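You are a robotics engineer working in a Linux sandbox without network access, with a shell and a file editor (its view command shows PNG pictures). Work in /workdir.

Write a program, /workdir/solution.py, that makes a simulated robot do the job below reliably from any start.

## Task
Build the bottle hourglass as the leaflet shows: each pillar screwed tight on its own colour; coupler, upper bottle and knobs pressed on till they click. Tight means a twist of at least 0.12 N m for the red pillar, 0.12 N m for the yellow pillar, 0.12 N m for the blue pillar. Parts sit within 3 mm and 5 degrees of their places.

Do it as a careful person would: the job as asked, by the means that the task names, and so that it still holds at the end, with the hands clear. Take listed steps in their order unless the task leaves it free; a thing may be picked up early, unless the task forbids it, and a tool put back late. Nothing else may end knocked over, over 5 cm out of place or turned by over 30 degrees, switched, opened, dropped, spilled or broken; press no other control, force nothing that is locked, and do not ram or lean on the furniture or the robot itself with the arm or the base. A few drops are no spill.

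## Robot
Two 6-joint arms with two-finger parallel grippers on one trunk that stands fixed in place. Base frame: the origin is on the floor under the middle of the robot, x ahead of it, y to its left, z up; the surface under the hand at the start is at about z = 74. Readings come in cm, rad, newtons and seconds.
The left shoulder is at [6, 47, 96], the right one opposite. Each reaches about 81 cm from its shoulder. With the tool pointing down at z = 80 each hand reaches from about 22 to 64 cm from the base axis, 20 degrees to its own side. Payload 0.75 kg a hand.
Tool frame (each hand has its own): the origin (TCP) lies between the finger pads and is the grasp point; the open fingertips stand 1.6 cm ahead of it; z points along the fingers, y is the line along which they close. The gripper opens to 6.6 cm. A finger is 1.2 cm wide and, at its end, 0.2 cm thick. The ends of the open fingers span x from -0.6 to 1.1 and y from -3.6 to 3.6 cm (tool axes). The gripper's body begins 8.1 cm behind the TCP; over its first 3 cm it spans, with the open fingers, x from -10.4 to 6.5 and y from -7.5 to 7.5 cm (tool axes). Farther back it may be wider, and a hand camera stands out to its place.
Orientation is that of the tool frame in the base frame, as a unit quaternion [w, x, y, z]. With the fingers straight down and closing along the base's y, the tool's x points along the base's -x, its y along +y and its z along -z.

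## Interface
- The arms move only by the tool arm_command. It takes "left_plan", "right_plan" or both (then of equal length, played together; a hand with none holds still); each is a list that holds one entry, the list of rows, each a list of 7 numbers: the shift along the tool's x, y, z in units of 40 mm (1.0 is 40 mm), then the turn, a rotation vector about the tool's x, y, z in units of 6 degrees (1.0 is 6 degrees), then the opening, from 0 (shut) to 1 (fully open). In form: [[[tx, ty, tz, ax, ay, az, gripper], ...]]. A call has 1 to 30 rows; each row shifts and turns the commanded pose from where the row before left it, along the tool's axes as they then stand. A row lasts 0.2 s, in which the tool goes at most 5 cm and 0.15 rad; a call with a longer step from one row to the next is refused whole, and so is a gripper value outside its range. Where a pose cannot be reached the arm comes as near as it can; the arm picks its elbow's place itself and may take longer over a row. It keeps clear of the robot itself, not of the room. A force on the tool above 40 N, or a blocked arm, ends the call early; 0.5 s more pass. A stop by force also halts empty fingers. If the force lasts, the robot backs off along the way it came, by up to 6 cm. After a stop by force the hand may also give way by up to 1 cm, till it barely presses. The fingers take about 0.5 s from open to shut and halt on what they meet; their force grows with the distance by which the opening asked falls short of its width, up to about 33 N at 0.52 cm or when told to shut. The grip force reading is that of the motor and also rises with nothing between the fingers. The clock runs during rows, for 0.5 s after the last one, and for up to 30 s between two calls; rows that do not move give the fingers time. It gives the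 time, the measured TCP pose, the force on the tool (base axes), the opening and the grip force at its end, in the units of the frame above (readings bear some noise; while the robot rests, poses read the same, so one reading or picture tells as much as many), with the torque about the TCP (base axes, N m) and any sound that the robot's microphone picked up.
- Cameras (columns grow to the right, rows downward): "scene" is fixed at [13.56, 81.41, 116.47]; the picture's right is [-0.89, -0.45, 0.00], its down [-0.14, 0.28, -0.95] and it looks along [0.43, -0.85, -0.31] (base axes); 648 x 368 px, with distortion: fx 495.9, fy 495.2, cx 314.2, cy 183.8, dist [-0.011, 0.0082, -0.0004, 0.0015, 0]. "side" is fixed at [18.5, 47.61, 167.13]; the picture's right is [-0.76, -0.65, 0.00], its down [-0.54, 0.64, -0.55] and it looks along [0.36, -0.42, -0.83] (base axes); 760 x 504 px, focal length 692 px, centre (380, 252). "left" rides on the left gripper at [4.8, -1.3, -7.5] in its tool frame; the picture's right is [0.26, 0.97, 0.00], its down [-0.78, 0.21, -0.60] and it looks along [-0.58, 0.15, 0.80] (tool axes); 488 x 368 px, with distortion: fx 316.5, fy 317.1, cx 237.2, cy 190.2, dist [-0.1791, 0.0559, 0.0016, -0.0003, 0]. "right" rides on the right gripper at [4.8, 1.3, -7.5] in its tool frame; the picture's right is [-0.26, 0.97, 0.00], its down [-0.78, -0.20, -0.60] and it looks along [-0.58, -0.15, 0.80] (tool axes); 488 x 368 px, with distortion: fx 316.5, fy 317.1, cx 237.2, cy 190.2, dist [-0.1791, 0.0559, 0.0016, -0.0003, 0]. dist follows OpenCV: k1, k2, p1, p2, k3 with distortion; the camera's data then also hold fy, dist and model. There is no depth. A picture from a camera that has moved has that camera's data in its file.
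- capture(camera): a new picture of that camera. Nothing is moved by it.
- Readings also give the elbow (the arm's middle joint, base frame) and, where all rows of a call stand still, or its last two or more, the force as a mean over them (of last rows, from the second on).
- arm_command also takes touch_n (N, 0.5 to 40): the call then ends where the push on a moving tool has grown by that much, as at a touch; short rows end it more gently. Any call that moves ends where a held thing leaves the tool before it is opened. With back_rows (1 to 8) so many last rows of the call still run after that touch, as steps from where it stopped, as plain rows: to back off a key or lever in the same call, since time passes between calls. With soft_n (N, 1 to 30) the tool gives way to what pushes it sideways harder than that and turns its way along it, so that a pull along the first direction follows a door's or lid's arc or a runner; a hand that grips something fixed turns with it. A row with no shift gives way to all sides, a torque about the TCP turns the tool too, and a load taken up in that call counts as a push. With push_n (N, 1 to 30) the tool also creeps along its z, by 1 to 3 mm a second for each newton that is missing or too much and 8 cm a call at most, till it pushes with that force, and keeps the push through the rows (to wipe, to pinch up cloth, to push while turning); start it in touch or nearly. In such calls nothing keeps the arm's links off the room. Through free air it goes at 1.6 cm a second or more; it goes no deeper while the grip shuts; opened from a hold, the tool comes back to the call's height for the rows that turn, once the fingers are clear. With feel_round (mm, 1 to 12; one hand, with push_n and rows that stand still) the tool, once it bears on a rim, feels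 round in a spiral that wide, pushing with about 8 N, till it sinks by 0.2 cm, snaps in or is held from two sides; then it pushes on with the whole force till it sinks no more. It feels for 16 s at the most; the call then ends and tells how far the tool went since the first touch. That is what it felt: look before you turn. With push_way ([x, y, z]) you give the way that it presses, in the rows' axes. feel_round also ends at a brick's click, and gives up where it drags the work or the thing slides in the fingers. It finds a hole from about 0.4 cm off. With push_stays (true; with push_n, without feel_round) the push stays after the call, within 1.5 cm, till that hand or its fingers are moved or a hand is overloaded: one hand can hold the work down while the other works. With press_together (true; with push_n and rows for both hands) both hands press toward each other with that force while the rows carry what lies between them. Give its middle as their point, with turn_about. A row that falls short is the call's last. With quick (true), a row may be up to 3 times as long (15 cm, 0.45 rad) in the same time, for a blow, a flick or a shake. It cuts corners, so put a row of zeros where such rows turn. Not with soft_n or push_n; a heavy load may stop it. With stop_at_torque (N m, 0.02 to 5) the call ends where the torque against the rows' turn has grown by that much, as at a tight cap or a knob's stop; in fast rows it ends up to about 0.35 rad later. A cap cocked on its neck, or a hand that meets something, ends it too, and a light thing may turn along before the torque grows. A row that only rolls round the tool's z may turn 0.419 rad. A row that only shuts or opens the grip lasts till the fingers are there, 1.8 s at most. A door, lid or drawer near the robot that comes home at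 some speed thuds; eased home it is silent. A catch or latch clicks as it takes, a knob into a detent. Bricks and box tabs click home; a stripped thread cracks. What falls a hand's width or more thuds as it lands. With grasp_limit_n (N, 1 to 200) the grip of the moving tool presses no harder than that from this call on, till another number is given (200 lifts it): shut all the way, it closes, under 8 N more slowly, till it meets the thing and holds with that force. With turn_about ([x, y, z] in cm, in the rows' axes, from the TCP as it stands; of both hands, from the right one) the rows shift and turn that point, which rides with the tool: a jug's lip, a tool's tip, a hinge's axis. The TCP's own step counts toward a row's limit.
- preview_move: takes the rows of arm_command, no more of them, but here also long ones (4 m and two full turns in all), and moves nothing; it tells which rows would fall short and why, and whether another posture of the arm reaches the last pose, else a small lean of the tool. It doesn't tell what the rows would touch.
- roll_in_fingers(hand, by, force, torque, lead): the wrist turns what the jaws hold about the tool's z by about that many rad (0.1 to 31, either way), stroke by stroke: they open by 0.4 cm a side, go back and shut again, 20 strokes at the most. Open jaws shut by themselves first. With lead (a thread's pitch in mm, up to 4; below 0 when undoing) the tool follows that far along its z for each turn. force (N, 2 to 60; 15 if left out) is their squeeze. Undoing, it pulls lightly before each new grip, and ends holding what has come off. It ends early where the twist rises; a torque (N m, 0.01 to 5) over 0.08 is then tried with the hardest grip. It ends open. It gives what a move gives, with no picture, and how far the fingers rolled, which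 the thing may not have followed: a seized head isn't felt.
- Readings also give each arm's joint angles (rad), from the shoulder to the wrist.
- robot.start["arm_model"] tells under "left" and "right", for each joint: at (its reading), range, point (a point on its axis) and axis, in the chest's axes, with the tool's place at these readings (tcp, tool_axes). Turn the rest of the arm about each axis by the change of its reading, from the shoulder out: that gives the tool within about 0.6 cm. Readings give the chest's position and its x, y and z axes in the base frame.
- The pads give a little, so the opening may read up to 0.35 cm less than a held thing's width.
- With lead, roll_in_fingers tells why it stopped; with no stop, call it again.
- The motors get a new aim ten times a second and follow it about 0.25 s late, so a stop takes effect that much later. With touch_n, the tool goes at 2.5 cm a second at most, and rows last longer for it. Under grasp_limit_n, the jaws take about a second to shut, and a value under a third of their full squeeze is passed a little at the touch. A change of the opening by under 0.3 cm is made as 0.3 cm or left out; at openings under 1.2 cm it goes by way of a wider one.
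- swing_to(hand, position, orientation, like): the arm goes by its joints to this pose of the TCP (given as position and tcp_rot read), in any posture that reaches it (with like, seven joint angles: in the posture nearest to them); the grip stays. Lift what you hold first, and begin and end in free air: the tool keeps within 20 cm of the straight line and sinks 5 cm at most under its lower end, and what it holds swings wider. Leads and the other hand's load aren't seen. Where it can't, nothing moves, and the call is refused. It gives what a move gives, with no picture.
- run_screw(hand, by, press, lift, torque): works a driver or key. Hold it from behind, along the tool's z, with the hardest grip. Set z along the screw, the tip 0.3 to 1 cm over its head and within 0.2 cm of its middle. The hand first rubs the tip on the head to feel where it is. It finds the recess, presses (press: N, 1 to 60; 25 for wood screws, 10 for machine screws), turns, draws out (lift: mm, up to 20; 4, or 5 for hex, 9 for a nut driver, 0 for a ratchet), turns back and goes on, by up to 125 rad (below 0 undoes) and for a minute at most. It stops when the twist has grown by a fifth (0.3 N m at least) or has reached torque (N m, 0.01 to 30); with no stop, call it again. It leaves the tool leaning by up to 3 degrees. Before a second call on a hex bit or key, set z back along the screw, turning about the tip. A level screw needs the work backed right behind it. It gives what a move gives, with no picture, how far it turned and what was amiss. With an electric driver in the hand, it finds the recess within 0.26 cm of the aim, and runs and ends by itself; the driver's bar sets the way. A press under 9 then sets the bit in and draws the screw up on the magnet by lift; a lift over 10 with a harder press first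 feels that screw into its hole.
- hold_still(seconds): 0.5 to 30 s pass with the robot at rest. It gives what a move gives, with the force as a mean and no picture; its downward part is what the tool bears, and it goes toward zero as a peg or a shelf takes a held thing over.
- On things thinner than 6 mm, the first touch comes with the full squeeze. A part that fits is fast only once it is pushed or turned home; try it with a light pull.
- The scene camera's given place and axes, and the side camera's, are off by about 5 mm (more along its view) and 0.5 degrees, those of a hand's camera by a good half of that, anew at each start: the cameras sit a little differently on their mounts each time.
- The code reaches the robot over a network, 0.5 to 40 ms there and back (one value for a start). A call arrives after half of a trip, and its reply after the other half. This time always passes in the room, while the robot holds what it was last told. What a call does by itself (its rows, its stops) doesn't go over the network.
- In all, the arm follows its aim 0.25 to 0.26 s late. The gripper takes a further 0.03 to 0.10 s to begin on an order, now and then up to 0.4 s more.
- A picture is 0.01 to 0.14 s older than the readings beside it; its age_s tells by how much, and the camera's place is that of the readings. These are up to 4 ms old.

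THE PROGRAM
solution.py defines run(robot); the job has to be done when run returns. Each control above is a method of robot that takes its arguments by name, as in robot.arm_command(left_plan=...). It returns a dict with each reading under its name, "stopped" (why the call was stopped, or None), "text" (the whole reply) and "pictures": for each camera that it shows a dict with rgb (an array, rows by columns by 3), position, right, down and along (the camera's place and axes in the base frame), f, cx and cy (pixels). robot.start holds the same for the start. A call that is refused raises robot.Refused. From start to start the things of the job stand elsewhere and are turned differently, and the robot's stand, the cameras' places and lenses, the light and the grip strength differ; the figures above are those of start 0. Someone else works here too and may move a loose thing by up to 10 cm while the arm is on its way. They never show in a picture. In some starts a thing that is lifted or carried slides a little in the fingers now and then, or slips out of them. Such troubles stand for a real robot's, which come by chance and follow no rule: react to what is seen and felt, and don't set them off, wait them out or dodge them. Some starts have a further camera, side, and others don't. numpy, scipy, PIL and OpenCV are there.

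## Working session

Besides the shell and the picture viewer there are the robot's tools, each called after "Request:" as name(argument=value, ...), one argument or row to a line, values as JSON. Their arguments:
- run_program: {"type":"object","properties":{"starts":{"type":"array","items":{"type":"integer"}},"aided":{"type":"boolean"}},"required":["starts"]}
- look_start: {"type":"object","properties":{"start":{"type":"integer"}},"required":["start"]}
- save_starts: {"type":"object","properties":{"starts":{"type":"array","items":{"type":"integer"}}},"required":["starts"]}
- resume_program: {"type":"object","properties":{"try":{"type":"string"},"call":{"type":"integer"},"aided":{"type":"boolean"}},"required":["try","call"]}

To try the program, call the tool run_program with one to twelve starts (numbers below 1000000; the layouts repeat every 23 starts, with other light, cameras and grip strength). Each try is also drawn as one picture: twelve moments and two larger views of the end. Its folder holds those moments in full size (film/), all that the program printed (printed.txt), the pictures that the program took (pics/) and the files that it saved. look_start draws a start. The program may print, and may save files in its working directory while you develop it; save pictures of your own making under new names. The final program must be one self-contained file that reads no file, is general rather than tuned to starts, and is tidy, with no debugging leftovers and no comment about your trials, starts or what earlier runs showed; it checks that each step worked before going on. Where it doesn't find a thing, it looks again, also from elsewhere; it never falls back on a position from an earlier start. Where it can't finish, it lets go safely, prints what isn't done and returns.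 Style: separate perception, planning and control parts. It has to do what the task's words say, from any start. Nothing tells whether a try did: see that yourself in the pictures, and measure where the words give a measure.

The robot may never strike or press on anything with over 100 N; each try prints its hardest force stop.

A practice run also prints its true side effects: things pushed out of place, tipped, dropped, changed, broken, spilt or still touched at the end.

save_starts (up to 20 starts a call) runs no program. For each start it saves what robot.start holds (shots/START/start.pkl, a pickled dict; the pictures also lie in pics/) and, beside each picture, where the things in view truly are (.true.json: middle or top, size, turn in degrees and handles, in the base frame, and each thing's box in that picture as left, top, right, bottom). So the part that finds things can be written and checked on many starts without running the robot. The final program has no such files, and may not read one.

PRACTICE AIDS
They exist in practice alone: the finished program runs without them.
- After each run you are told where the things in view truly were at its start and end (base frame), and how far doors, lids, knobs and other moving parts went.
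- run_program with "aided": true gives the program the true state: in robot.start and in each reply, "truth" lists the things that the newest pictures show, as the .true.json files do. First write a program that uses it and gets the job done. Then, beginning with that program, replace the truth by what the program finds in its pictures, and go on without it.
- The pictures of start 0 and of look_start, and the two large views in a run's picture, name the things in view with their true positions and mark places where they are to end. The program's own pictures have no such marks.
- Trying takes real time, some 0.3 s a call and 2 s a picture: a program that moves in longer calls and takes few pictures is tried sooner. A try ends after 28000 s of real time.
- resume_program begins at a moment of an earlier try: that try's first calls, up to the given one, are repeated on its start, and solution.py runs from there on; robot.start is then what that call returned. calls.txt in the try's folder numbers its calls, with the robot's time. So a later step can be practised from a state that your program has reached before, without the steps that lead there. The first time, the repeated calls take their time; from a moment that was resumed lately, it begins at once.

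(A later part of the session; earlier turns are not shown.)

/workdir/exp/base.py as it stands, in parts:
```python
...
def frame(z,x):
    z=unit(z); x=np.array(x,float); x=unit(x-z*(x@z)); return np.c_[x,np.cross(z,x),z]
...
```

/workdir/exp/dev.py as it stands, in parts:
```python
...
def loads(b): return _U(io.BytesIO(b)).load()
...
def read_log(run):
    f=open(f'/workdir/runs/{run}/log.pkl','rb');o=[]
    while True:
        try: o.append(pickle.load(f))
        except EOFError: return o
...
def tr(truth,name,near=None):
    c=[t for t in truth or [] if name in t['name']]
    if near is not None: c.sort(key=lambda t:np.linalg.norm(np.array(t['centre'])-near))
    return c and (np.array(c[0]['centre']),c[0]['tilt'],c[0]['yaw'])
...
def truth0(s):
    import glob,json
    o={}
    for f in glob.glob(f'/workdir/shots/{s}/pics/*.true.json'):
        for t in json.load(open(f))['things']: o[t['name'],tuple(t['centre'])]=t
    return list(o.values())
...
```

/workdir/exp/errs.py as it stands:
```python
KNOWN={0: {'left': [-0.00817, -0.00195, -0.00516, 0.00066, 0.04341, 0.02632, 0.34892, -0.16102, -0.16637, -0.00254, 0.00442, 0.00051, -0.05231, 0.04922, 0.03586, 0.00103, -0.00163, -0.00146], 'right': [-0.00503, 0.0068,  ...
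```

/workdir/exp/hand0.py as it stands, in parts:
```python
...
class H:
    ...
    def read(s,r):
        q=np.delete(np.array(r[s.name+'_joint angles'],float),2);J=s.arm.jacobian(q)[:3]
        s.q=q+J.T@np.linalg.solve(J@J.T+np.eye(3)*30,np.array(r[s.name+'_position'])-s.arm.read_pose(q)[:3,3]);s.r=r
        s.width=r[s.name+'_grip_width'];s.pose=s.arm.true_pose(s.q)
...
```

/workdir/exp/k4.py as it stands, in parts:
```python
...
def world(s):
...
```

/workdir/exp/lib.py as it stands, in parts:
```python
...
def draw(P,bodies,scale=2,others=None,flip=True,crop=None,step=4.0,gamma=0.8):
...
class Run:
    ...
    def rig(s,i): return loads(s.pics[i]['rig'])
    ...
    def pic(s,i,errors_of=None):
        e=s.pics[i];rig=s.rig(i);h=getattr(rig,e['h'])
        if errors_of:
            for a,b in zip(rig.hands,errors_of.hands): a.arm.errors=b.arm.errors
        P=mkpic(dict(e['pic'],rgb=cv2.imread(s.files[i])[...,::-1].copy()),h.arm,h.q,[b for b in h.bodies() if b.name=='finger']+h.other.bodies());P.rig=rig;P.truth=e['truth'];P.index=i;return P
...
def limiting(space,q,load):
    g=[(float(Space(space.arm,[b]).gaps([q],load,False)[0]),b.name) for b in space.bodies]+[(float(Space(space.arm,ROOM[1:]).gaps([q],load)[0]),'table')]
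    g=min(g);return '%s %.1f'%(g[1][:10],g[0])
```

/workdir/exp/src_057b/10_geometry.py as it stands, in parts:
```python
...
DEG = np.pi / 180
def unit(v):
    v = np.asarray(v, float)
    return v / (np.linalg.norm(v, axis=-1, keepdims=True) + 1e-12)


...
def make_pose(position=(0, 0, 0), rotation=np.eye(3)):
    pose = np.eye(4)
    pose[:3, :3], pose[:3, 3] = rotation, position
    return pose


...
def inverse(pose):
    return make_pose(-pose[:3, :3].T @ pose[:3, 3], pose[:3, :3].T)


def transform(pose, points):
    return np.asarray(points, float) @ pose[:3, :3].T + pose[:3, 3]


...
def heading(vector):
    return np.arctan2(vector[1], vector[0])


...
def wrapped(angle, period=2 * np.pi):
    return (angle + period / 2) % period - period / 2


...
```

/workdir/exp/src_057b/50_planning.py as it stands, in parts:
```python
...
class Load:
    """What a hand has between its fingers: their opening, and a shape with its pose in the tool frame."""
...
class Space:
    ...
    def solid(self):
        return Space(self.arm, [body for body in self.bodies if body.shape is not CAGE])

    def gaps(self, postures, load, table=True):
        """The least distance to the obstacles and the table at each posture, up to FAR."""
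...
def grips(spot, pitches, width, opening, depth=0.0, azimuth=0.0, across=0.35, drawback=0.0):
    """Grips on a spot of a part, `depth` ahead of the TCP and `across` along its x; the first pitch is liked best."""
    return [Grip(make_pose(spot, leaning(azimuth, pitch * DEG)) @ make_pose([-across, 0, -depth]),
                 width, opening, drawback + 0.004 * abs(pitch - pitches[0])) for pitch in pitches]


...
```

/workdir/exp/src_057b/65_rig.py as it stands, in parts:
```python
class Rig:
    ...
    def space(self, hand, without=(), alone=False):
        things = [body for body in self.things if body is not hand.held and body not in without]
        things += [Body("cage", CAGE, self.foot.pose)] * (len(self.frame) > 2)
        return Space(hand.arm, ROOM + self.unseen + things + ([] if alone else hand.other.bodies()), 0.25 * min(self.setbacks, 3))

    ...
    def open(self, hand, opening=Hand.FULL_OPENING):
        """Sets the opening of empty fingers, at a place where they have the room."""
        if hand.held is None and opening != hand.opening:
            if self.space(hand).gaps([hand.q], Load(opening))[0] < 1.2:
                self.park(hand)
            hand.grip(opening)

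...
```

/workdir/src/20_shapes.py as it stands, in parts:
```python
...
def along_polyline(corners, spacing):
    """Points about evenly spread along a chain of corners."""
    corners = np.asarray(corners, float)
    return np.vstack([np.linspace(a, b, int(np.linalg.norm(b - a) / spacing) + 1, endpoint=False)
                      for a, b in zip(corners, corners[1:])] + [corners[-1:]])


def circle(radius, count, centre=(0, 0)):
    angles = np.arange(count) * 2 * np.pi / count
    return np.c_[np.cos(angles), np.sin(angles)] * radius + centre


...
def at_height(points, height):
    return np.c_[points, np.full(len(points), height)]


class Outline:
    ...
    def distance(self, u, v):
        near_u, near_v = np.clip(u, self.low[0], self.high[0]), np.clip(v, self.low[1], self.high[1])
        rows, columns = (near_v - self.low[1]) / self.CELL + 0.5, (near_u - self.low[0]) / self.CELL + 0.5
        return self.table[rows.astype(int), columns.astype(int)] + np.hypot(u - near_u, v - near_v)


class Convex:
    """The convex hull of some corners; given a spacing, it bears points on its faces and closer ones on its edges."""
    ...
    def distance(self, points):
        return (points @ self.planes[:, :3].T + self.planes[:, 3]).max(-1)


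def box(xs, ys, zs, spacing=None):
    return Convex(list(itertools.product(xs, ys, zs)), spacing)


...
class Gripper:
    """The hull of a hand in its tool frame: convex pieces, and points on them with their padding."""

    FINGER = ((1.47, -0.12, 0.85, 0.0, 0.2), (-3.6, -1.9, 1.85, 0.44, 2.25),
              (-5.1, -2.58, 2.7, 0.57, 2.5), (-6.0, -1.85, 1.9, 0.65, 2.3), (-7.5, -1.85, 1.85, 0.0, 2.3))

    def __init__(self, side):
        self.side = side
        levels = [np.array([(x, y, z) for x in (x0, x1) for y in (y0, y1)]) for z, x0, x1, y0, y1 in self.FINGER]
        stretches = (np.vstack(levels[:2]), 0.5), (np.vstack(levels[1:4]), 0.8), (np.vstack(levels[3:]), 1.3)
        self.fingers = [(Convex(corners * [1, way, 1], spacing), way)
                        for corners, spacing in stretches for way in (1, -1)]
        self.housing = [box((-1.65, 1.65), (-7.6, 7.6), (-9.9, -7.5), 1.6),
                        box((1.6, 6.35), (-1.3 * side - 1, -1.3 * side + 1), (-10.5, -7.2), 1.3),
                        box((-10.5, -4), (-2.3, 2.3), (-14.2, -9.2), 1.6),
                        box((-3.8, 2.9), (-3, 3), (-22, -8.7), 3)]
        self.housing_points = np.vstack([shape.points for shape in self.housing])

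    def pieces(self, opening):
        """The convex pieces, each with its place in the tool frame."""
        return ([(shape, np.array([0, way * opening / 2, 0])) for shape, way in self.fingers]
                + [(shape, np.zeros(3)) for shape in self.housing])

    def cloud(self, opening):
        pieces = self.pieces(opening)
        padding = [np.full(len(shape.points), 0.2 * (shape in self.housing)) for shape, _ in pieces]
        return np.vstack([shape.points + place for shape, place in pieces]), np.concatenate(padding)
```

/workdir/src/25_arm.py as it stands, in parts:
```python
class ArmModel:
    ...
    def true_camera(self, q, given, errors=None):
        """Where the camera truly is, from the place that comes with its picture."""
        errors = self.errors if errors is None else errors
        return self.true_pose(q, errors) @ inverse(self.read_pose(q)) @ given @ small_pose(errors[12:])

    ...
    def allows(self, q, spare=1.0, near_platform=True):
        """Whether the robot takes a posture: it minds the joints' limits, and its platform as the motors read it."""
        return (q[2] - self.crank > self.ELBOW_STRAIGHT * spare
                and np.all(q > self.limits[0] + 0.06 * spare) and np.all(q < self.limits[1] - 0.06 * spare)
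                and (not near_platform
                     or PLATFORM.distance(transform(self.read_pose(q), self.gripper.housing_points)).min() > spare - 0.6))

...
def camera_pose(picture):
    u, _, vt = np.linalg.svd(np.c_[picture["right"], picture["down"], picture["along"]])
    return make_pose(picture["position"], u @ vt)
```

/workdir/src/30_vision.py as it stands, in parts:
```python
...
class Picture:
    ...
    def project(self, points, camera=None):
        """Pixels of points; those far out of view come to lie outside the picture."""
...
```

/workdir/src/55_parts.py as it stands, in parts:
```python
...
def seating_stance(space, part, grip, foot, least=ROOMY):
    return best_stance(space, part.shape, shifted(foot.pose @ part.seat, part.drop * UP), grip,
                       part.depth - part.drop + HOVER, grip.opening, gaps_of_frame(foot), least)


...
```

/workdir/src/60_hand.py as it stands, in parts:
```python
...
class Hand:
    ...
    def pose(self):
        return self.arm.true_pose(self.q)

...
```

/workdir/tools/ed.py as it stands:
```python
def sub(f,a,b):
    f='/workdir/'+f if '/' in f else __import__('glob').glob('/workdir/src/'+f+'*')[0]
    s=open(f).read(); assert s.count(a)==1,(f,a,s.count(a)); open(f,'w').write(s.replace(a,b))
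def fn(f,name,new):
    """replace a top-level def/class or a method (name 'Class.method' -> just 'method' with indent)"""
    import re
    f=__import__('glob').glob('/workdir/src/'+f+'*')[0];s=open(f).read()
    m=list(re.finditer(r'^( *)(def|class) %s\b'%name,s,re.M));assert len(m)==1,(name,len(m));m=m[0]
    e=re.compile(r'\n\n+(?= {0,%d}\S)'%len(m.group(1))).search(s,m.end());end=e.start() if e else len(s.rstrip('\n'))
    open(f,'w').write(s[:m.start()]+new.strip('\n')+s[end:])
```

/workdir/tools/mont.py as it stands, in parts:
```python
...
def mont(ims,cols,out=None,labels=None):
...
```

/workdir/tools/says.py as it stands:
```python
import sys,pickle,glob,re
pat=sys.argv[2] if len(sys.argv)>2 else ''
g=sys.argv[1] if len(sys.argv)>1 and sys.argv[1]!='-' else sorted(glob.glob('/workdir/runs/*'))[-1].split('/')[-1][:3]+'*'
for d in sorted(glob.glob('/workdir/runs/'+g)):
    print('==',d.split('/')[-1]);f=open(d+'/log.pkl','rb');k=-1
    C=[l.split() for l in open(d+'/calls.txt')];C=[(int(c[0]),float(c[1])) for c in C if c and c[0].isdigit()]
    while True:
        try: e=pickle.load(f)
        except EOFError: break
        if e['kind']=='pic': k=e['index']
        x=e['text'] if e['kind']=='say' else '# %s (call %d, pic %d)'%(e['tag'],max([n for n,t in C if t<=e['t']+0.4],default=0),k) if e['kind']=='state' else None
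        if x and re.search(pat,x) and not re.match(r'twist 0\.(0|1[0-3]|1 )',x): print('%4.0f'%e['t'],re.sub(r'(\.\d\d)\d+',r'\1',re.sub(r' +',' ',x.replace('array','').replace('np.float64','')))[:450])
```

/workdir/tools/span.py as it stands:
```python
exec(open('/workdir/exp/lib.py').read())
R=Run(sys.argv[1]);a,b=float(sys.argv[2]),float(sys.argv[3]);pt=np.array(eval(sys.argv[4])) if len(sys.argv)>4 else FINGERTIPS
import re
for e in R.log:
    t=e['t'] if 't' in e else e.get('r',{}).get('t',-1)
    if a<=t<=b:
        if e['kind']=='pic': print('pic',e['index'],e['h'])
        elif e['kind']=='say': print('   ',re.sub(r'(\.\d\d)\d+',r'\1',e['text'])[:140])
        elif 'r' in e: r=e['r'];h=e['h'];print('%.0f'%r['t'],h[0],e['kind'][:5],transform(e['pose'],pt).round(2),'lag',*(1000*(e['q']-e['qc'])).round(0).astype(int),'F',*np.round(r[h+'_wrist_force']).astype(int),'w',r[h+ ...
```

```bash
cd /workdir && python tools/span.py 057_start237 845 925 | cut -c1-150 | awk 'NR%1==0' | head -70
```

```text
845 r rows [30.78  3.32 88.09] lag -5 10 23 6 -6 6 F -1 -13 2 w 2.66  
847 r rows [30.64  3.73 87.93] lag 8 38 -6 13 2 -5 F 0 12 -3 w 2.66  
    land [-0.15  0.27  0.  ] 0.44
847 r rows [30.71  3.39 88.25] lag -3 6 26 4 -11 9 F -2 -11 0 w 2.66  
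849 r rows [30.58  3.67 88.14] lag 11 31 1 3 -2 -6 F 0 12 -2 w 2.66  
    land [-0.2  0.2  0. ] 0.65
849 r rows [30.74  3.43 88.35] lag 8 5 20 10 -12 1 F -2 -10 2 w 2.66  
850 r rows [30.53  3.62 88.25] lag 15 28 -4 7 3 -12 F 0 12 -2 w 2.66  
    land [-0.25  0.15  0.  ] 0.76
851 r rows [30.72  3.44 88.24] lag 12 6 22 7 -14 4 F -3 -10 2 w 2.66  
852 r rows [30.57  3.54 88.11] lag 18 27 -5 10 3 -15 F 0 12 -1 w 2.66  
    land [-0.22  0.06  0.  ] 0.62
853 r rows [30.82  3.32 88.32] lag 15 6 19 9 -8 2 F -2 -10 1 w 2.66  
854 r rows [30.63  3.52 88.11] lag 21 27 -4 5 5 -11 F 0 12 0 w 2.66  
    land [-0.15  0.05  0.  ] 0.62
856 r rows [30.69  3.77 88.  ] lag 24 -5 -3 -17 6 8 F -3 5 10 w 2.66  
    enter [0. 0. 0.] [-0.08  0.34  0.51]
858 r rows [30.67  3.67 87.97] lag 10 40 16 15 -8 3 F 0 -1 -7 w 2.66  
859 l swing [33.65  9.23 87.92] lag 0 0 0 0 0 0 F 7 -5 -4 w 6.61  
pic 148 left
860 l swing [30.01 14.78 87.45] lag 0 0 0 0 0 0 F 6 -4 -3 w 6.61  
861 l swing [28.44 13.14 88.63] lag 0 0 0 0 0 0 F 6 -3 -2 w 6.61  
pic 149 left
pic 150 right
    sight [(1613, 0.77), (372, 0.77), (376, 0.76)]
865 r rows [30.23  3.48 88.11] lag -1 9 24 5 -7 18 F -1 -13 1 w 2.66  
866 r rows [30.44  3.37 88.03] lag 13 28 -2 8 12 -4 F -2 7 2 w 2.66  
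    land [-0.08 -0.08  0.  ] 0.51
867 r rows [30.21  3.62 88.11] lag 1 13 17 12 -5 9 F -2 -12 0 w 2.66  
869 r rows [30.5   3.43 88.04] lag 12 26 -3 12 11 -9 F -2 8 2 w 2.66  
    land [-0.03 -0.03  0.  ] 0.53
870 r rows [30.61  3.63 87.91] lag 13 -1 -4 -2 16 0 F -4 0 11 w 2.66  
    enter [ 0.02 -0.   -0.  ] [0.11 0.19 0.41]
872 r rows [30.62  3.58 87.96] lag 9 39 16 16 -7 7 F -1 -4 -7 w 2.66  
873 l swing [28.55 13.06 88.69] lag 0 0 0 0 0 0 F -5 4 2 w 6.61  
pic 151 left
874 l swing [30.05 14.85 87.41] lag 0 0 0 0 0 0 F -6 3 1 w 6.61  
875 l swing [33.6   9.4  87.88] lag 0 0 0 0 0 0 F -7 5 2 w 6.61  
pic 152 left
pic 153 right
    sight [(1644, 0.77), (363, 0.78), (372, 0.75)]
879 r rows [30.12  3.28 88.28] lag 0 13 22 6 -5 16 F -1 -12 -1 w 2.66  
880 r rows [30.41  3.07 88.17] lag 7 24 0 15 10 -10 F 0 8 0 w 2.66  
    land [ 0.07 -0.15  0.  ] 0.56
881 r rows [30.17  3.31 88.27] lag -1 15 17 11 -2 8 F -1 -12 0 w 2.66  
882 r rows [30.41  3.24 88.2 ] lag 6 25 0 11 10 -11 F 0 7 3 w 2.66  
    land [0.08 0.02 0.  ] 0.58
884 r rows [30.34  3.52 88.04] lag 11 1 -3 -3 14 -3 F -4 3 10 w 2.66  
    enter [-0.07  0.03 -0.  ] [-0.07  0.35  0.43]
886 r rows [30.32  3.5  88.05] lag 7 37 22 8 -11 15 F -1 1 -7 w 2.66  
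    RETRY the coupler does not go onto its seat
888 r rows [23.63  2.73 87.99] lag -11 38 7 9 -8 0 F 2 12 -7 w 2.66  
889 r swing [ 21.62  -1.83 112.35] lag 0 0 0 0 0 0 F 0 -2 -5 w 2.66  
    SETBACK the right arm refused a move: it found no way there; nothing moved
889 r swing [ 21.62  -1.83 112.35] lag 0 0 0 0 0 0 F 0 -2 -5 w 2.66  
896 r rows [ 26.23  -6.15 106.39] lag 3 25 2 -16 -1 6 F 7 6 2 w 2.66  
898 r rows [ 31.47  -6.03 112.99] lag 10 29 -4 -20 -4 12 F 7 5 2 w 2.66  
898 r swing [ 31.43  -6.09 113.09] lag 0 0 0 0 0 0 F 8 6 2 w 2.66  
900 r swing [33.08 -2.58 88.54] lag 0 0 0 0 0 0 F -1 -1 2 w 2.66  
pic 154 right
    sight [(324, 0.24), (180, 0.68)]
901 l swing [30.1  14.94 87.41] lag 0 0 0 0 0 0 F 6 -4 -3 w 6.61  
903 l swing [24.36 12.73 89.6 ] lag 0 0 0 0 0 0 F 5 -7 -1 w 6.61  
pic 155 left
905 l swing [24.2  12.57 94.68] lag 0 0 0 0 0 0 F 0 0 -5 w 6.61  
906 l swing [13.08  9.56 94.44] lag 0 0 0 0 0 0 F 0 7 -1 w 6.61  
907 l swing [12.84  9.68 89.32] lag 0 0 0 0 0 0 F 1 0 3 w 6.61  
pic 156 left
909 l swing [ 30.16  32.92 106.39] lag 0 0 0 0 0 0 F 3 -3 2 w 6.61  
911 r swing [ 31.31  -6.14 113.28] lag 0 0 0 0 0 0 F -1 1 -4 w 2.66  
```

```bash
cd /workdir && python - <<'EOF'
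exec(open('/workdir/exp/lib.py').read())
R=Run('057_start237');ims=[];L=[]
for i in (145,146,148,149,151,152,153,154):
    P=R.pic(i);c=P.rig.parts[5]
    ims.append(draw(P,[c,P.rig.parts[4]],3,P.rig.things,crop=(c.middle,5,380)));L.append(f"{i} {R.pics[i]['h']} {R.pics[i]['t']}")
mont(ims,4,'/workdir/v/a.png',L)
EOF
python tools/span.py 057_start237 815 845 | cut -c1-150 | grep -v swing
```

```text
818 r rows [ 47.99 -30.32  79.09] lag -6 7 14 -3 1 -1 F -4 -2 1 w 4.51  
pic 142 right
823 r rows [ 51.34 -31.06  76.25] lag 6 8 3 7 -2 -1 F 0 0 3 w 4.51  
pic 143 right
824 r rows [ 51.5  -30.86  76.4 ] lag 7 36 11 3 -1 5 F 0 2 -5 w 4.51  
825 r rows [ 51.43 -30.94  76.42] lag 5 30 6 3 -8 5 F 5 7 -6 w 4.51  
826 r rows [ 51.39 -31.    76.46] lag 5 30 7 3 -6 5 F 5 6 0 w 2.66  
    took coupler 2.66 2.6 27 0.67
828 r rows [ 50.23 -29.4   79.79] lag -8 27 18 2 -12 0 F 0 0 -5 w 2.66  
pic 144 right
    sight [(347, 0.75), (179, 0.68)]
    bring [-0.13  0.03 -0.07  0.    0.02 -0.  ]
836 r rows [30.84  3.34 87.87] lag 4 11 15 13 1 1 F -1 -11 1 w 2.66  
pic 145 left
pic 146 left
pic 147 right
    sight [(1609, 0.77), (365, 0.77), (369, 0.77)]
```

View /workdir/v/a.png

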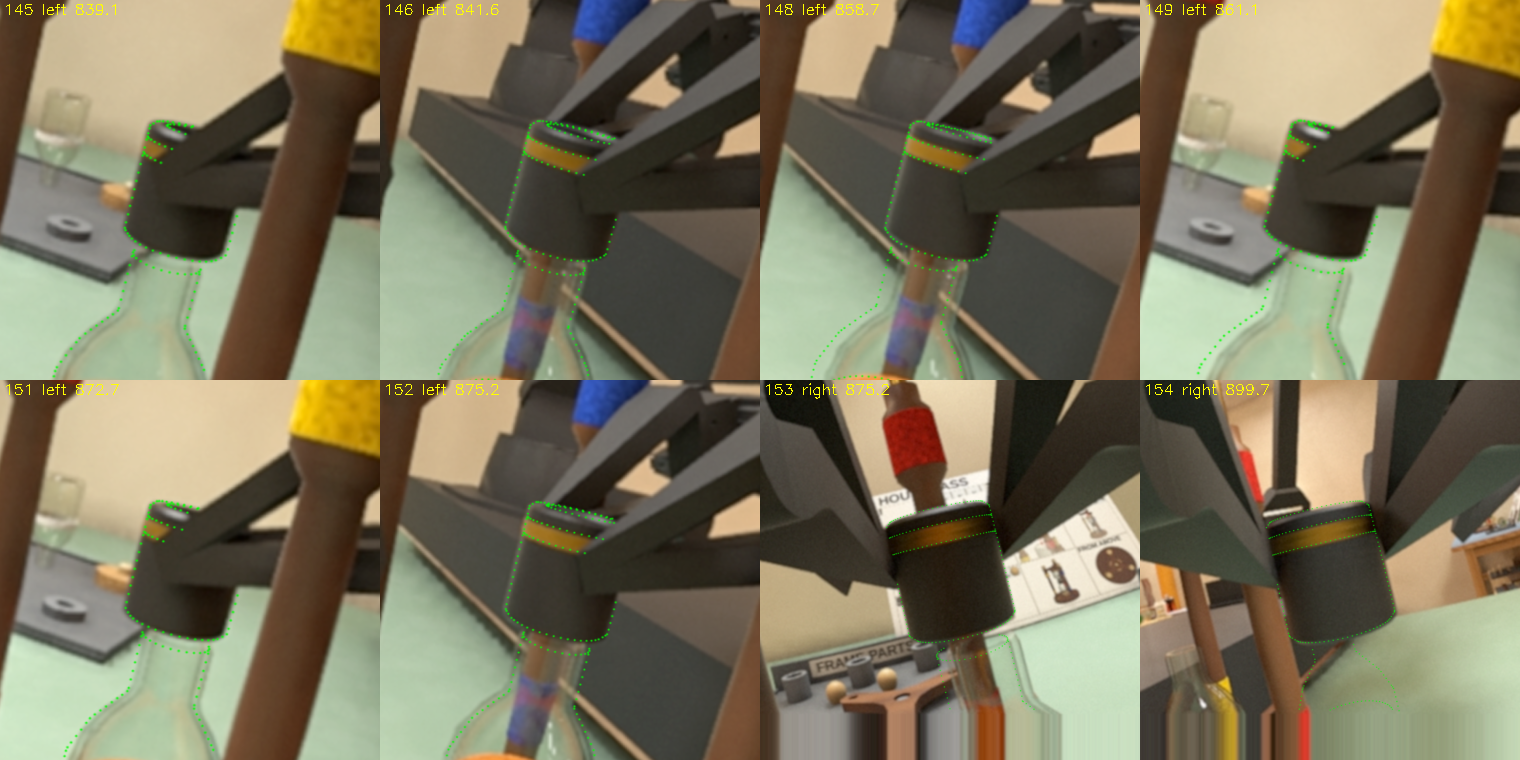

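```bash
cd /workdir && cat > exp/n12.py <<'EOF'
exec(open('/workdir/exp/lib.py').read())
R=Run('057_start237')
for i in (148,151):
    P=R.pic(i);rig=P.rig;hand=rig.right;T=hand.pose
    print(i,hand.q,limiting(rig.space(hand,alone=True).solid,hand.q,Load(hand.width)))
    for p in rig.parts[:3]:
        pts=transform(inverse(T)@p.pose,np.vstack([at_height(circle(r,24),z) for r,z in along_polyline(p.shape.profile,0.2)]))
        d=sorted([(round(float(sh.distance(pts-pl).min()),2),k,pts[sh.distance(pts-pl).argmin()].round(1).tolist()) for k,(sh,pl) in enumerate(hand.arm.gripper.pieces(hand.width))]);print('  ',p.name,d[:3])
    print([ (w[:3,3].round(1)).tolist() for w in hand.way_out])
ims=[]
for i in (145,146):
    P=R.pic(i);im=draw(P,[],1.6)
    ims.append(im)
mont(ims,2,'/workdir/v/a.png',['145','146'])
EOF
python exp/n12.py; cat v/k6.txt
```

```text
148 [ 1.44  0.74  1.39 -1.2   1.2   2.05] yellow pil 0.1
   red pillar [(3.58, 0, [-2.7, -0.3, 5.0]), (3.58, 1, [-2.7, -0.3, 5.0]), (6.43, 2, [-5.9, -0.2, 2.8])]
   yellow pillar [(0.12, 2, [-2.0, 3.7, -3.6]), (0.13, 0, [-2.0, 3.7, -3.6]), (1.12, 4, [-3.0, 4.5, -4.9])]
   blue pillar [(0.17, 1, [-2.0, -3.8, -3.8]), (0.18, 3, [-2.2, -3.8, -3.9]), (0.98, 5, [-2.7, -4.6, -5.0])]
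[[29.6, 3.3, 87.0], [29.7, 3.3, 88.0], [29.7, 3.3, 89.0], [28.5, 3.3, 89.1], [27.3, 3.3, 89.2], [26.1, 3.3, 89.3], [24.9, 3.2, 89.4], [23.8, 3.2, 89.4], [22.6, 3.2, 89.5]]
151 [ 1.44  0.73  1.4  -1.19  1.19  2.04] blue pilla -0.1
   red pillar [(3.33, 0, [-2.5, -0.3, 4.8]), (3.33, 1, [-2.5, -0.3, 4.8]), (6.15, 2, [-5.9, -0.2, 2.5])]
   yellow pillar [(0.2, 0, [-1.9, 3.9, -3.7]), (0.23, 2, [-2.3, 3.9, -3.9]), (1.07, 4, [-2.8, 4.4, -4.9])]
   blue pillar [(-0.03, 3, [-2.1, -3.6, -4.2]), (0.06, 1, [-1.7, -3.6, -3.7]), (0.75, 5, [-2.6, -4.1, -5.3])]
[[29.6, 3.3, 87.0], [29.7, 3.3, 88.0], [29.7, 3.3, 89.0], [28.5, 3.3, 89.1], [27.3, 3.3, 89.2], [26.1, 3.3, 89.3], [24.9, 3.2, 89.4], [23.8, 3.2, 89.4], [22.6, 3.2, 89.5]]
0 [31.4  5.1]
1 [31.9  4.3]
```

View /workdir/v/a.png

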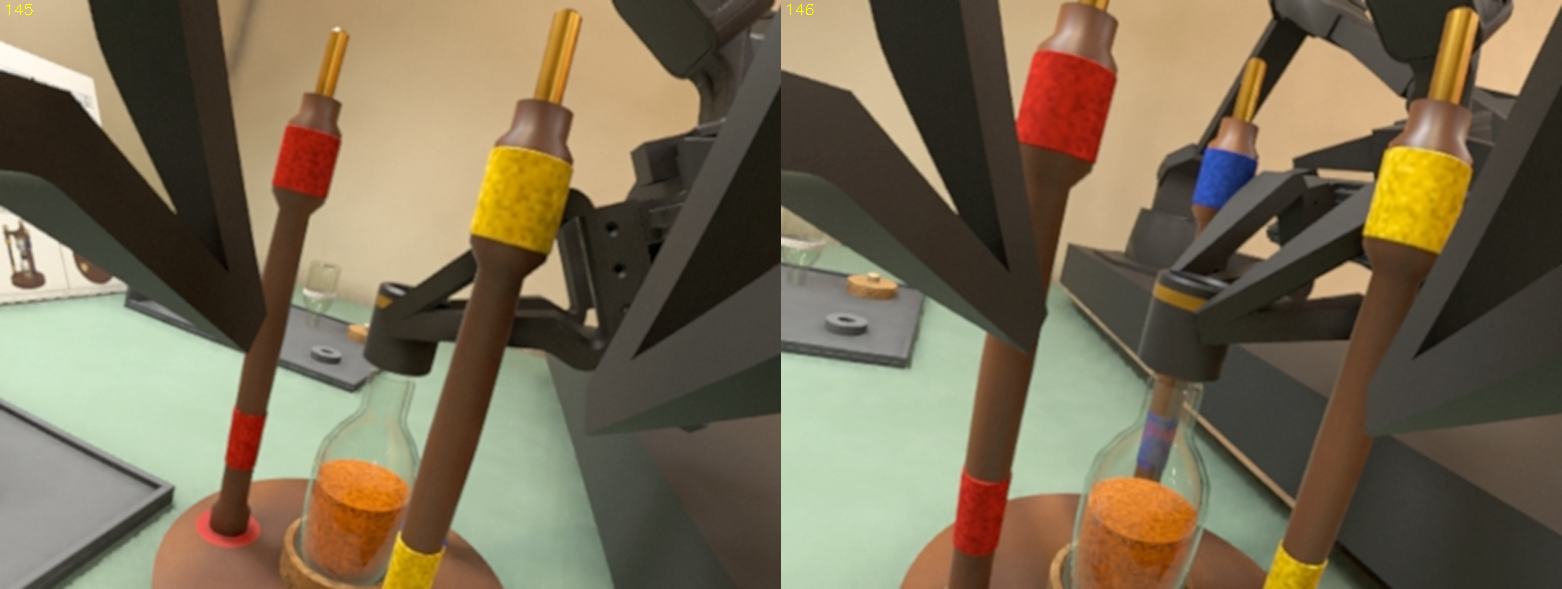

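```bash
cd /workdir && cat > tools/stats.py <<'EOF'
# per part: entry attempts / setbacks / frame movement
exec(open('/workdir/exp/lib.py').read())
for d in sorted(glob.glob('/workdir/runs/'+sys.argv[1])):
    L=read_log(os.path.basename(d));o=[];n=s=0;f=None
    for e in L:
        if e['kind']=='say': n+=e['text'].startswith('enter');s+=e['text'].startswith('RETRY')
        if e['kind']=='state' and e['tag'] not in('surveyed','end','clear'):
            g=loads(e['rig']).foot.pose
            if f is not None:
                m=np.linalg.norm((g-f)[:2,3]);a=abs(wrapped(heading(g[:,0])-heading(f[:,0])))/DEG
                o.append(('%d'%n+'!'*s+('m%.0f'%m if m>1.5 else '')+('r%.0f'%a if a>8 else '')).ljust(5))
            f=g;n=s=0
    print(d[-3:],*o,'t=%.0f'%L[-1]['t'])
EOF
echo "    p     p     p     cup   sand  coup  empty lid   yoke  c     c     c     k     k     k"; python tools/stats.py '05[567]*'; cat exp/k4.py | head -20; cat v/k6.txt
```

```text
    p     p     p     cup   sand  coup  empty lid   yoke  c     c     c     k     k     k
101 8!    1!!m3 1     1     1     6     1     1     1     1     1     2!    1     1     1     t=1436
102 1     1     1     1     1     1     1     1     1     1     1     1     1     2     1     t=1255
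103 8!    1     1     t=1088
105 t=302
106 9!    4     t=486
107 8!    8!    1     1!r10 1     1     1     1!    1     1     1     1     1     1     3!!   t=1469
115 2     2     2     1     1     t=908
117 1     1     1     1     1     t=1409
118 1     1     1     1     1     1     1     1     1     1     1     1     1     2!    1     t=1450
119 1     1     2     4!r10 1     4!!!m2 1     1     1     t=1268
123 1     1     1     7!!!m4r31 1     1     1     1     1     1     1     1     1     1     1     t=1636
127 1     1     1     1     1     t=997
134 1     1     3     3!r10 1     4!    1     1     1     1     1     1     1     1     1     t=1504
136 2     2     1     1     1     1     1     1     1     1!    1     1     1     1     1     t=1489
231 4!    1     1     1     1     1     1     1     1     1     1     1     1     1     1     t=1374
235 1     2     1     1     1     1     1     1     1     1     1     1     1     1     t=1955
236 1     2     2     1     1     1     1     1     1     1     t=1413
237 1     1     4!    1!    1     6!m10 1     1     1     1     2     1     1     1     1     t=1522
246 1     1     1     1!    1     1     1     1     1     1     1     1     t=1905
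247 1     2     1     1     1     1     1     1     1     1     1     1     1     1     1     t=1375
248 1     1     1     1!    1     2     1     1     1     1     1     1     1     1     1     t=1379
250 2     1     2     2!m2r14 1     1     1     1     1     1     1     1     1     1     1     t=1389
252 3     1     1     1     1     1     1     1     1     1     1     1!    1     1!    1     t=1444
exec(open('/workdir/exp/lib.py').read())
from multiprocessing import Pool
def world(s):
    st=load_start(0);rob=type('R',(),{'start':st})();rig=Rig(rob);rig.unseen=[];A=arms(0)
    for h in rig.hands: h.arm.errors=A[h.name].errors
    B=true_bodies(truth0(s) if not any('tray' in t['name'] or 'leaflet' in t['name'] for t in truth0(s)) else [t for t in truth0(s) if 'tray' not in t['name'] and 'leaflet' not in t['name']],np.eye(4))
    for b in B:
        if b.shape is FOOT: rig.foot.pose=make_pose([32,4.5,74],b.pose[:3,:3]);continue
        p=next((p for p in rig.parts if p.shape is b.shape and p.pose is None),None)
        if p: p.pose=b.pose
    P={p.name[:3]:p.pose[:3,3] for p in rig.parts[:3]};yaw=heading(P['blu']-P['yel'])-np.pi/2
    T=make_pose([*P['red'][:2],74],about_z(yaw))@make_pose([-9.3,0,0])
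    rig.trays=[Body(b.name,b.shape,T@b.pose) for b in TRAY_FITTINGS[1]]
    return rig
def job(s):
    rig=world(s);o=[]
    for p in rig.parts:
        if p.pose is None: o.append(p.name[:4]+'?');continue
        h=rig.hand_for(p);t=time.time();T=plan_transfer(rig.space(h,[p],alone=True),p,rig.foot)
        tl=round(tilt_of(p.pose)/DEG)
0 [31.4  5.1]
1 [31.9  4.3]
2 [30.2  3.6]
3 [31.2  3.6]
4 [30.4  3.1]
5 [31.4  5.1]
```

```bash
cd /workdir && cat > exp/n13.py <<'EOF'
exec(open('/workdir/exp/k4.py').read().split("def job")[0])
for s in [int(a) for a in sys.argv[1:]]:
    rig=world(s);f=tr(truth0(s),'foot');rig.foot.pose=make_pose([31,4,74],rig.foot.pose[:3,:3])
    for p in rig.parts[:5]: p.pose=rig.foot.pose@p.seat;rig.frame.append(p)
    p=rig.parts[5];sp=rig.space(rig.right,[p],alone=True);o=[]
    for pitch,z,dep in [(27,2.1,0.9),(22,2.1,1.2),(70,2.1,0.9),(80,2.1,0.9),(90,2.1,0.9),(100,2.1,0.9),(108,2.1,0.9)]:
        g=grips([0,0,z],[pitch],2.6,3.3,dep)[0];st=seating_stance(sp,p,g,rig.foot,-1)
        o.append('%d:'%pitch+('-' if st is None else '%.2f/%.2f'%(sp.solid.gaps(st.loaded,Load(2.66)).min(),sp.solid.gaps(st.empty,Load(3.3)).min())))
    print(s,round(wrapped(heading(rig.foot.pose[:,0]),120*DEG)/DEG),*o,flush=True)
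EOF
time python exp/n13.py 0 1 2 3 4 5 7 9
```

```text
0 35 27:0.15/0.27 22:0.39/0.54 70:- 80:0.01/0.01 90:- 100:-0.11/-0.11 108:-0.14/-0.14
1 -17 27:0.15/0.27 22:0.40/0.48 70:- 80:0.01/0.01 90:- 100:-0.35/-0.35 108:-0.14/-0.14
2 8 27:0.15/0.27 22:0.40/0.48 70:- 80:0.01/0.01 90:- 100:-0.11/-0.11 108:-0.14/-0.14
3 15 27:0.15/0.27 22:0.40/0.48 70:- 80:0.01/0.01 90:- 100:-0.11/-0.11 108:-0.14/-0.14
4 2 27:0.15/0.27 22:0.40/0.48 70:- 80:0.01/0.01 90:- 100:-0.11/-0.11 108:-0.32/-0.32
5 -56 27:0.15/0.27 22:0.39/0.54 70:- 80:0.01/0.01 90:- 100:-0.11/-0.11 108:-0.14/-0.14
7 -6 27:0.15/0.27 22:0.40/0.48 70:- 80:0.01/0.01 90:- 100:-0.11/-0.11 108:-0.32/-0.32
9 45 27:0.15/0.27 22:0.39/0.54 70:- 80:0.01/0.01 90:- 100:-0.11/-0.11 108:-0.14/-0.14
real	0m34.016s
user	0m25.005s
sys	0m0.095s
```

```bash
cd /workdir && sed -i 's/in \[(27,2.1,0.9).*\]:/in [(27,2.1,1.1),(27,2.1,1.2),(25,2.3,1.1),(23,2.55,1.1),(21,2.75,1.1),(23,2.55,1.2),(32,1.6,1.2)]:/' exp/n13.py; python exp/n13.py 0 1; python tools/says.py '05[567]*' 'took coupler|press .*2\.6[0-9] ' | grep -v == | cut -c1-90 | awk '{printf "%s | ", $0; if(NR%2==0) print ""}' | head -24
```

```text
0 35 27:0.21/0.36 27:0.24/0.40 25:0.24/0.44 23:0.30/0.48 21:0.36/0.55 23:0.36/0.54 32:0.12/0.13
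1 -17 27:0.21/0.36 27:0.24/0.40 25:0.24/0.44 23:0.30/0.48 21:0.40/0.40 23:0.36/0.54 32:0.12/0.13
 817 took coupler 2.62 2.6 27 0.74 |  871 press 20 [ 0.23 -0.2 0.05] [ 6.9 2.1 23.2] 2.62 snap | 
 713 took coupler 2.62 2.6 27 0.77 |  744 press 14 [-0.02 -0.13 -0.07] [-0.4 -0.8 13.1] 2.62 snap | 
 800 took coupler 2.65 2.6 27 0.74 |  834 press 14 [-0.08 -0.21 -0.04] [-1.2 1.4 13.1] 2.65 snap | 
 750 took coupler 2.67 2.6 27 0.29 |  777 press 5.0 [ 0.12 -0.03 0.44] [0.6 3.3 4.3] 2.64  | 
 719 took coupler 2.67 2.6 27 0.70 |  781 press 5.0 [ 0.03 -0.11 0.33] [2.9 2. 3.8] 2.67  | 
 852 took coupler 2.67 2.6 22 0.53 |  889 press 5.0 [-0.17 0.07 0.64] [ 1.5 -0.7 4.7] 2.67  | 
 953 took coupler 2.7 2.6 22 0.56 |  988 press 5.0 [-0.15 0.16 0.32] [1.4 2.1 7.5] 2.67  | 
1065 took coupler 2.67 2.6 22 0.38 | 1226 took coupler 2.64 2.6 22 0.73 | 
1263 press 5.0 [-0. 0.1 0.43] [-2. -2.6 7.8] 2.64  | 1326 took coupler 2.64 2.6 22 0.51 | 
1362 press 5.0 [0.12 0.04 0.23] [-2.8 -2.1 5.3] 2.64  |  722 took coupler 2.64 2.6 27 0.24 | 
 776 press 20 [ 0.23 -0.3 -0.14] [ -4.3 -12.4 25.7] 2.64 snap |  782 took coupler 2.62 2.6 27 0.59 | 
 942 took coupler 2.67 2.6 27 0.22 | 1002 press 11 [ 0.07 -0.07 -0.04] [-0.5 1. 13.1] 2.67 snap | 
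 899 took coupler 2.66 2.6 27 0.12 |  950 press 17 [-0.48 -0.09 -0.09] [-2.8 1.9 20.3] 2.63 snap | 
 727 took coupler 2.69 2.6 27 0.80 |  769 press 5.0 [-0.05 0.16 0.5 ] [-2.5 -0.7 2.4] 2.69  | 
 898 took coupler 2.69 2.6 22 0.58 |  932 press 5.0 [-0.03 -0.03 0.25] [-0.8 0.8 8. ] 2.69  | 
 799 took coupler 2.7 2.6 27 0.74 |  932 press 14 [ 0.22 -0.16 -0.08] [ 0.3 -1.6 15.9] 2.67 snap | 
 822 took coupler 2.63 2.6 27 0.79 |  860 press 14 [-0.03 -0.13 -0.08] [-1. -0.1 14.5] 2.63 snap | 
 758 took coupler 2.62 2.6 27 0.70 |  789 press 14 [-0.06 -0.08 -0.02] [ 1.9 2.2 14.6] 2.62 snap | 
 753 took coupler 2.62 2.6 27 0.43 |  785 press 14 [-0.15 -0.1 -0.08] [-1.7 0.2 13.7] 2.62 snap | 
 832 took coupler 2.69 2.6 27 0.74 |  884 press 14 [ 0.17 -0.12 -0.07] [ 4.4 0.9 16.6] 2.66 snap | 
 826 took coupler 2.66 2.6 27 0.67 |  998 press 11 [-0.22 -0. -0.09] [-1. -3. 14.7] 2.66 snap | 
 795 took coupler 2.61 2.6 22 0.47 |  832 press 14 [-0.04 -0.12 -0.07] [ 0.2 1.2 13.9] 2.61 snap | 
 740 took coupler 2.64 2.6 70 0.25 |  774 took coupler 2.67 2.6 27 0.29 | 
 818 press 14 [-0.35 -0.05 0.07] [ 1. 5.1 11.9] 2.67 snap |  765 took coupler 2.67 2.6 27 0.27 | 
```

```bash
cd /workdir && cat > exp/n14.py <<'EOF'
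exec(open('/workdir/exp/lib.py').read())
C=[]
for run in ('057_start237','057_start250','057_start231'):
    R=Run(run)
    for e in R.pics[40:]:
        rig=loads(e['rig']);h=getattr(rig,e['h']);o=h.other;cam=h.arm.true_camera(h.q,camera_pose(e['pic']))
        c=transform(o.pose,[4.8,-1.3*o.arm.side,-8]);v=transform(inverse(cam),c);side=abs(unit(c-cam[:3,3])@o.pose[:3,1])
        if v[2]>5 and abs(v[0]/v[2])<0.6 and abs(v[1]/v[2])<0.45 and side>0.85: C.append((v[2]/side**8,run,e['index']))
ims=[];L=[]
for _,run,i in sorted(C)[:8]:
    R=Run(run);P=R.pic(i);o=getattr(P.rig,R.pics[i]['h']).other;y=-1.3*o.arm.side;sc=6
    im=cv2.resize((255*(P.raw/255.)**0.55).astype(np.uint8)[...,::-1],None,fx=sc,fy=sc,interpolation=cv2.INTER_CUBIC)
    for yy,col in((y-1,(0,255,0)),(y+1,(0,255,255))):
        pts=P.project(transform(o.pose,[(1.6,yy,-7.2),(6.35,yy,-7.2),(6.35,yy,-10.5),(1.6,yy,-10.5)]));cv2.polylines(im,[((pts+0.5)*sc).astype(np.int32)],True,col,2)
    c=transform(o.pose,[4.5,y,-8]);h=int(4.5*sc*P.focal[0]/np.linalg.norm(c-P.camera[:3,3]));im=cv2.getRectSubPix(im,(2*h,2*h),tuple((P.project(c)*sc).astype(float)))
    ims.append(cv2.resize(im[::-1,::-1],(360,360),interpolation=cv2.INTER_AREA));L.append('%s %d'%(run[-3:],i))
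mont(ims,4,'/workdir/v/a.png',L)
EOF
python exp/n14.py
```

```text
(no output)
```

View /workdir/v/a.png

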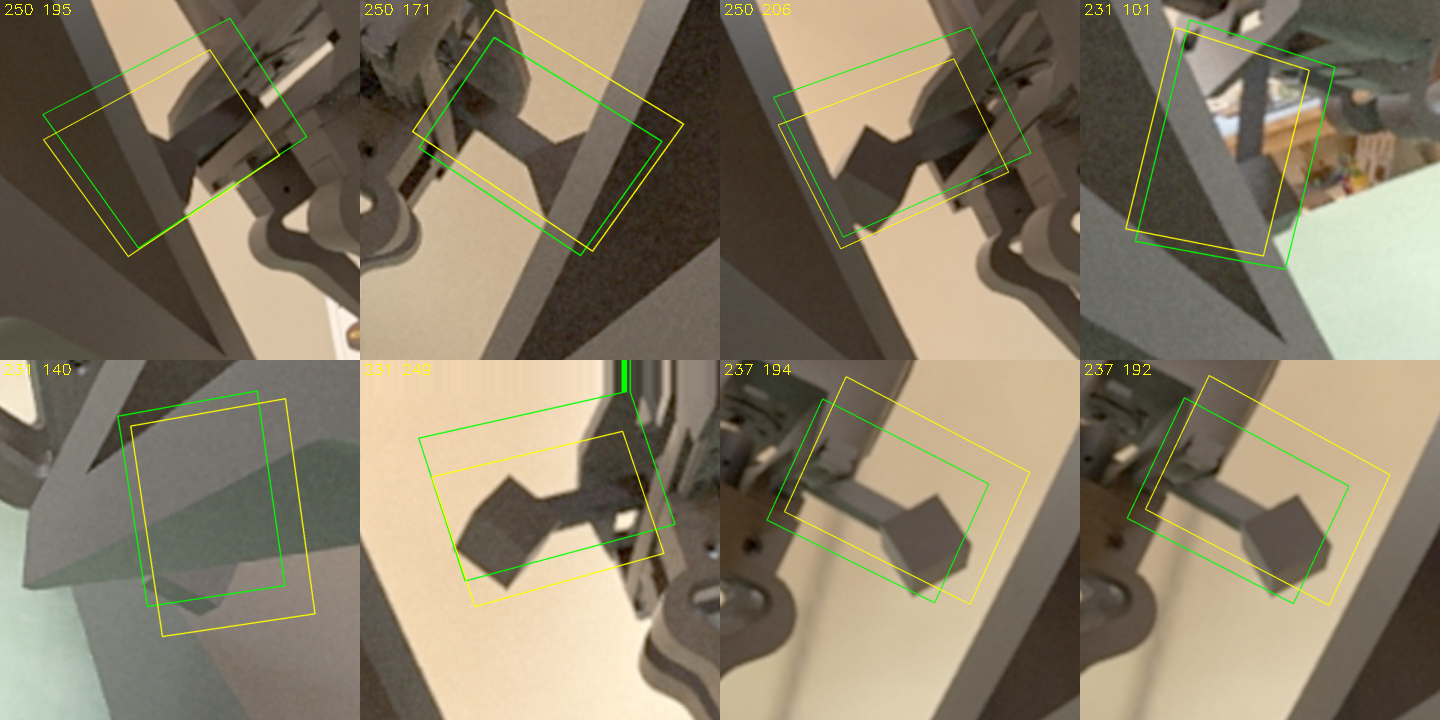

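```bash
cd /workdir && cat v/k6.txt; pkill -f k6.py; cat > /tmp/e9.py <<'EOF'
exec(open('/workdir/tools/ed.py').read())
sub('20','''        self.housing = [box((-1.65, 1.65), (-7.6, 7.6), (-9.9, -7.5), 1.6),
                        box((1.6, 6.35), (-1.3 * side - 1, -1.3 * side + 1), (-10.5, -7.2), 1.3),
''','''        camera = box(*[(-0.78, 0.78)] * 3).points @ self.CAMERA_AXES + self.CAMERA_MIDDLE
        stalk = box((1.6, 2), (-1.9, -0.3), (-10, -7.6)).points
        self.housing = [box((-1.65, 1.65), (-7.6, 7.6), (-9.9, -7.5), 1.6),
                        Convex(np.vstack([camera, stalk]) * [1, side, 1], 1.3),
''')
sub('20','''(-7.5, -1.85, 1.85, 0.0, 2.3))
''','''(-7.5, -1.85, 1.85, 0.0, 2.3))
    CAMERA_MIDDLE, CAMERA_AXES = (5.26, -1.42, -8.14), ((0.26, 0.97, 0), (-0.78, 0.21, -0.6), (-0.58, 0.15, 0.8))
''')
sub('20',"        self.housing_points = np.vstack([shape.points for shape in self.housing])\n","") if 'housing_points' not in ''.join(open(f).read() for f in __import__('glob').glob('/workdir/src/[3-9]*')+['/workdir/src/25_arm.py']) else print('used')
EOF
python /tmp/e9.py; sed -i 's/in \[(27,2.1,1.1).*\]:/in [(27,2.1,1.15),(25,2.25,1.15),(23,2.45,1.15),(21,2.45,1.15),(18,2.3,1.15),(14,2.1,1.0)]:/' exp/n13.py; python exp/n13.py 0 1; sed -n '/def bodies/,/^$/p' src/25_arm.py
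```

```text
0 [31.4  5.1]
1 [31.9  4.3]
2 [30.2  3.6]
3 [31.2  3.6]
4 [30.4  3.1]
5 [31.4  5.1]
6 [31.4  4.8] lower[ 62. -21.]:0.94/0.25 REST 1s
7 [30.2  3.6]
8 [30.4  3.1] coupl(90)[ 37. -44.]:-0.06/0.21 knob (99)[67. 38.]:0.43/0.10 REST 1s
9 [31.9  6. ]
10 [31.4  5.1]
11 [31.4  4.8]
12 [31.9  3.9] colla[65. 10.]:NONE
13 [30.4  3.1]
used
0 35 27:0.21/0.39 25:0.27/0.45 23:0.33/0.51 21:0.39/0.57 18:0.48/0.56 14:0.46/0.66
1 -17 27:0.21/0.39 25:0.27/0.45 23:0.33/0.51 21:0.43/0.44 18:0.53/0.79 14:0.46/0.54
    def bodies(self, q, opening):
        upper, forearm, tool = self.links(q)
        return ([Body("finger" if shape not in self.gripper.housing else "hand", shape, tool @ make_pose(place))
                 for shape, place in self.gripper.pieces(opening)]
                + [Body("arm", self.LINK, upper), Body("arm", self.LINK, forearm)])
```

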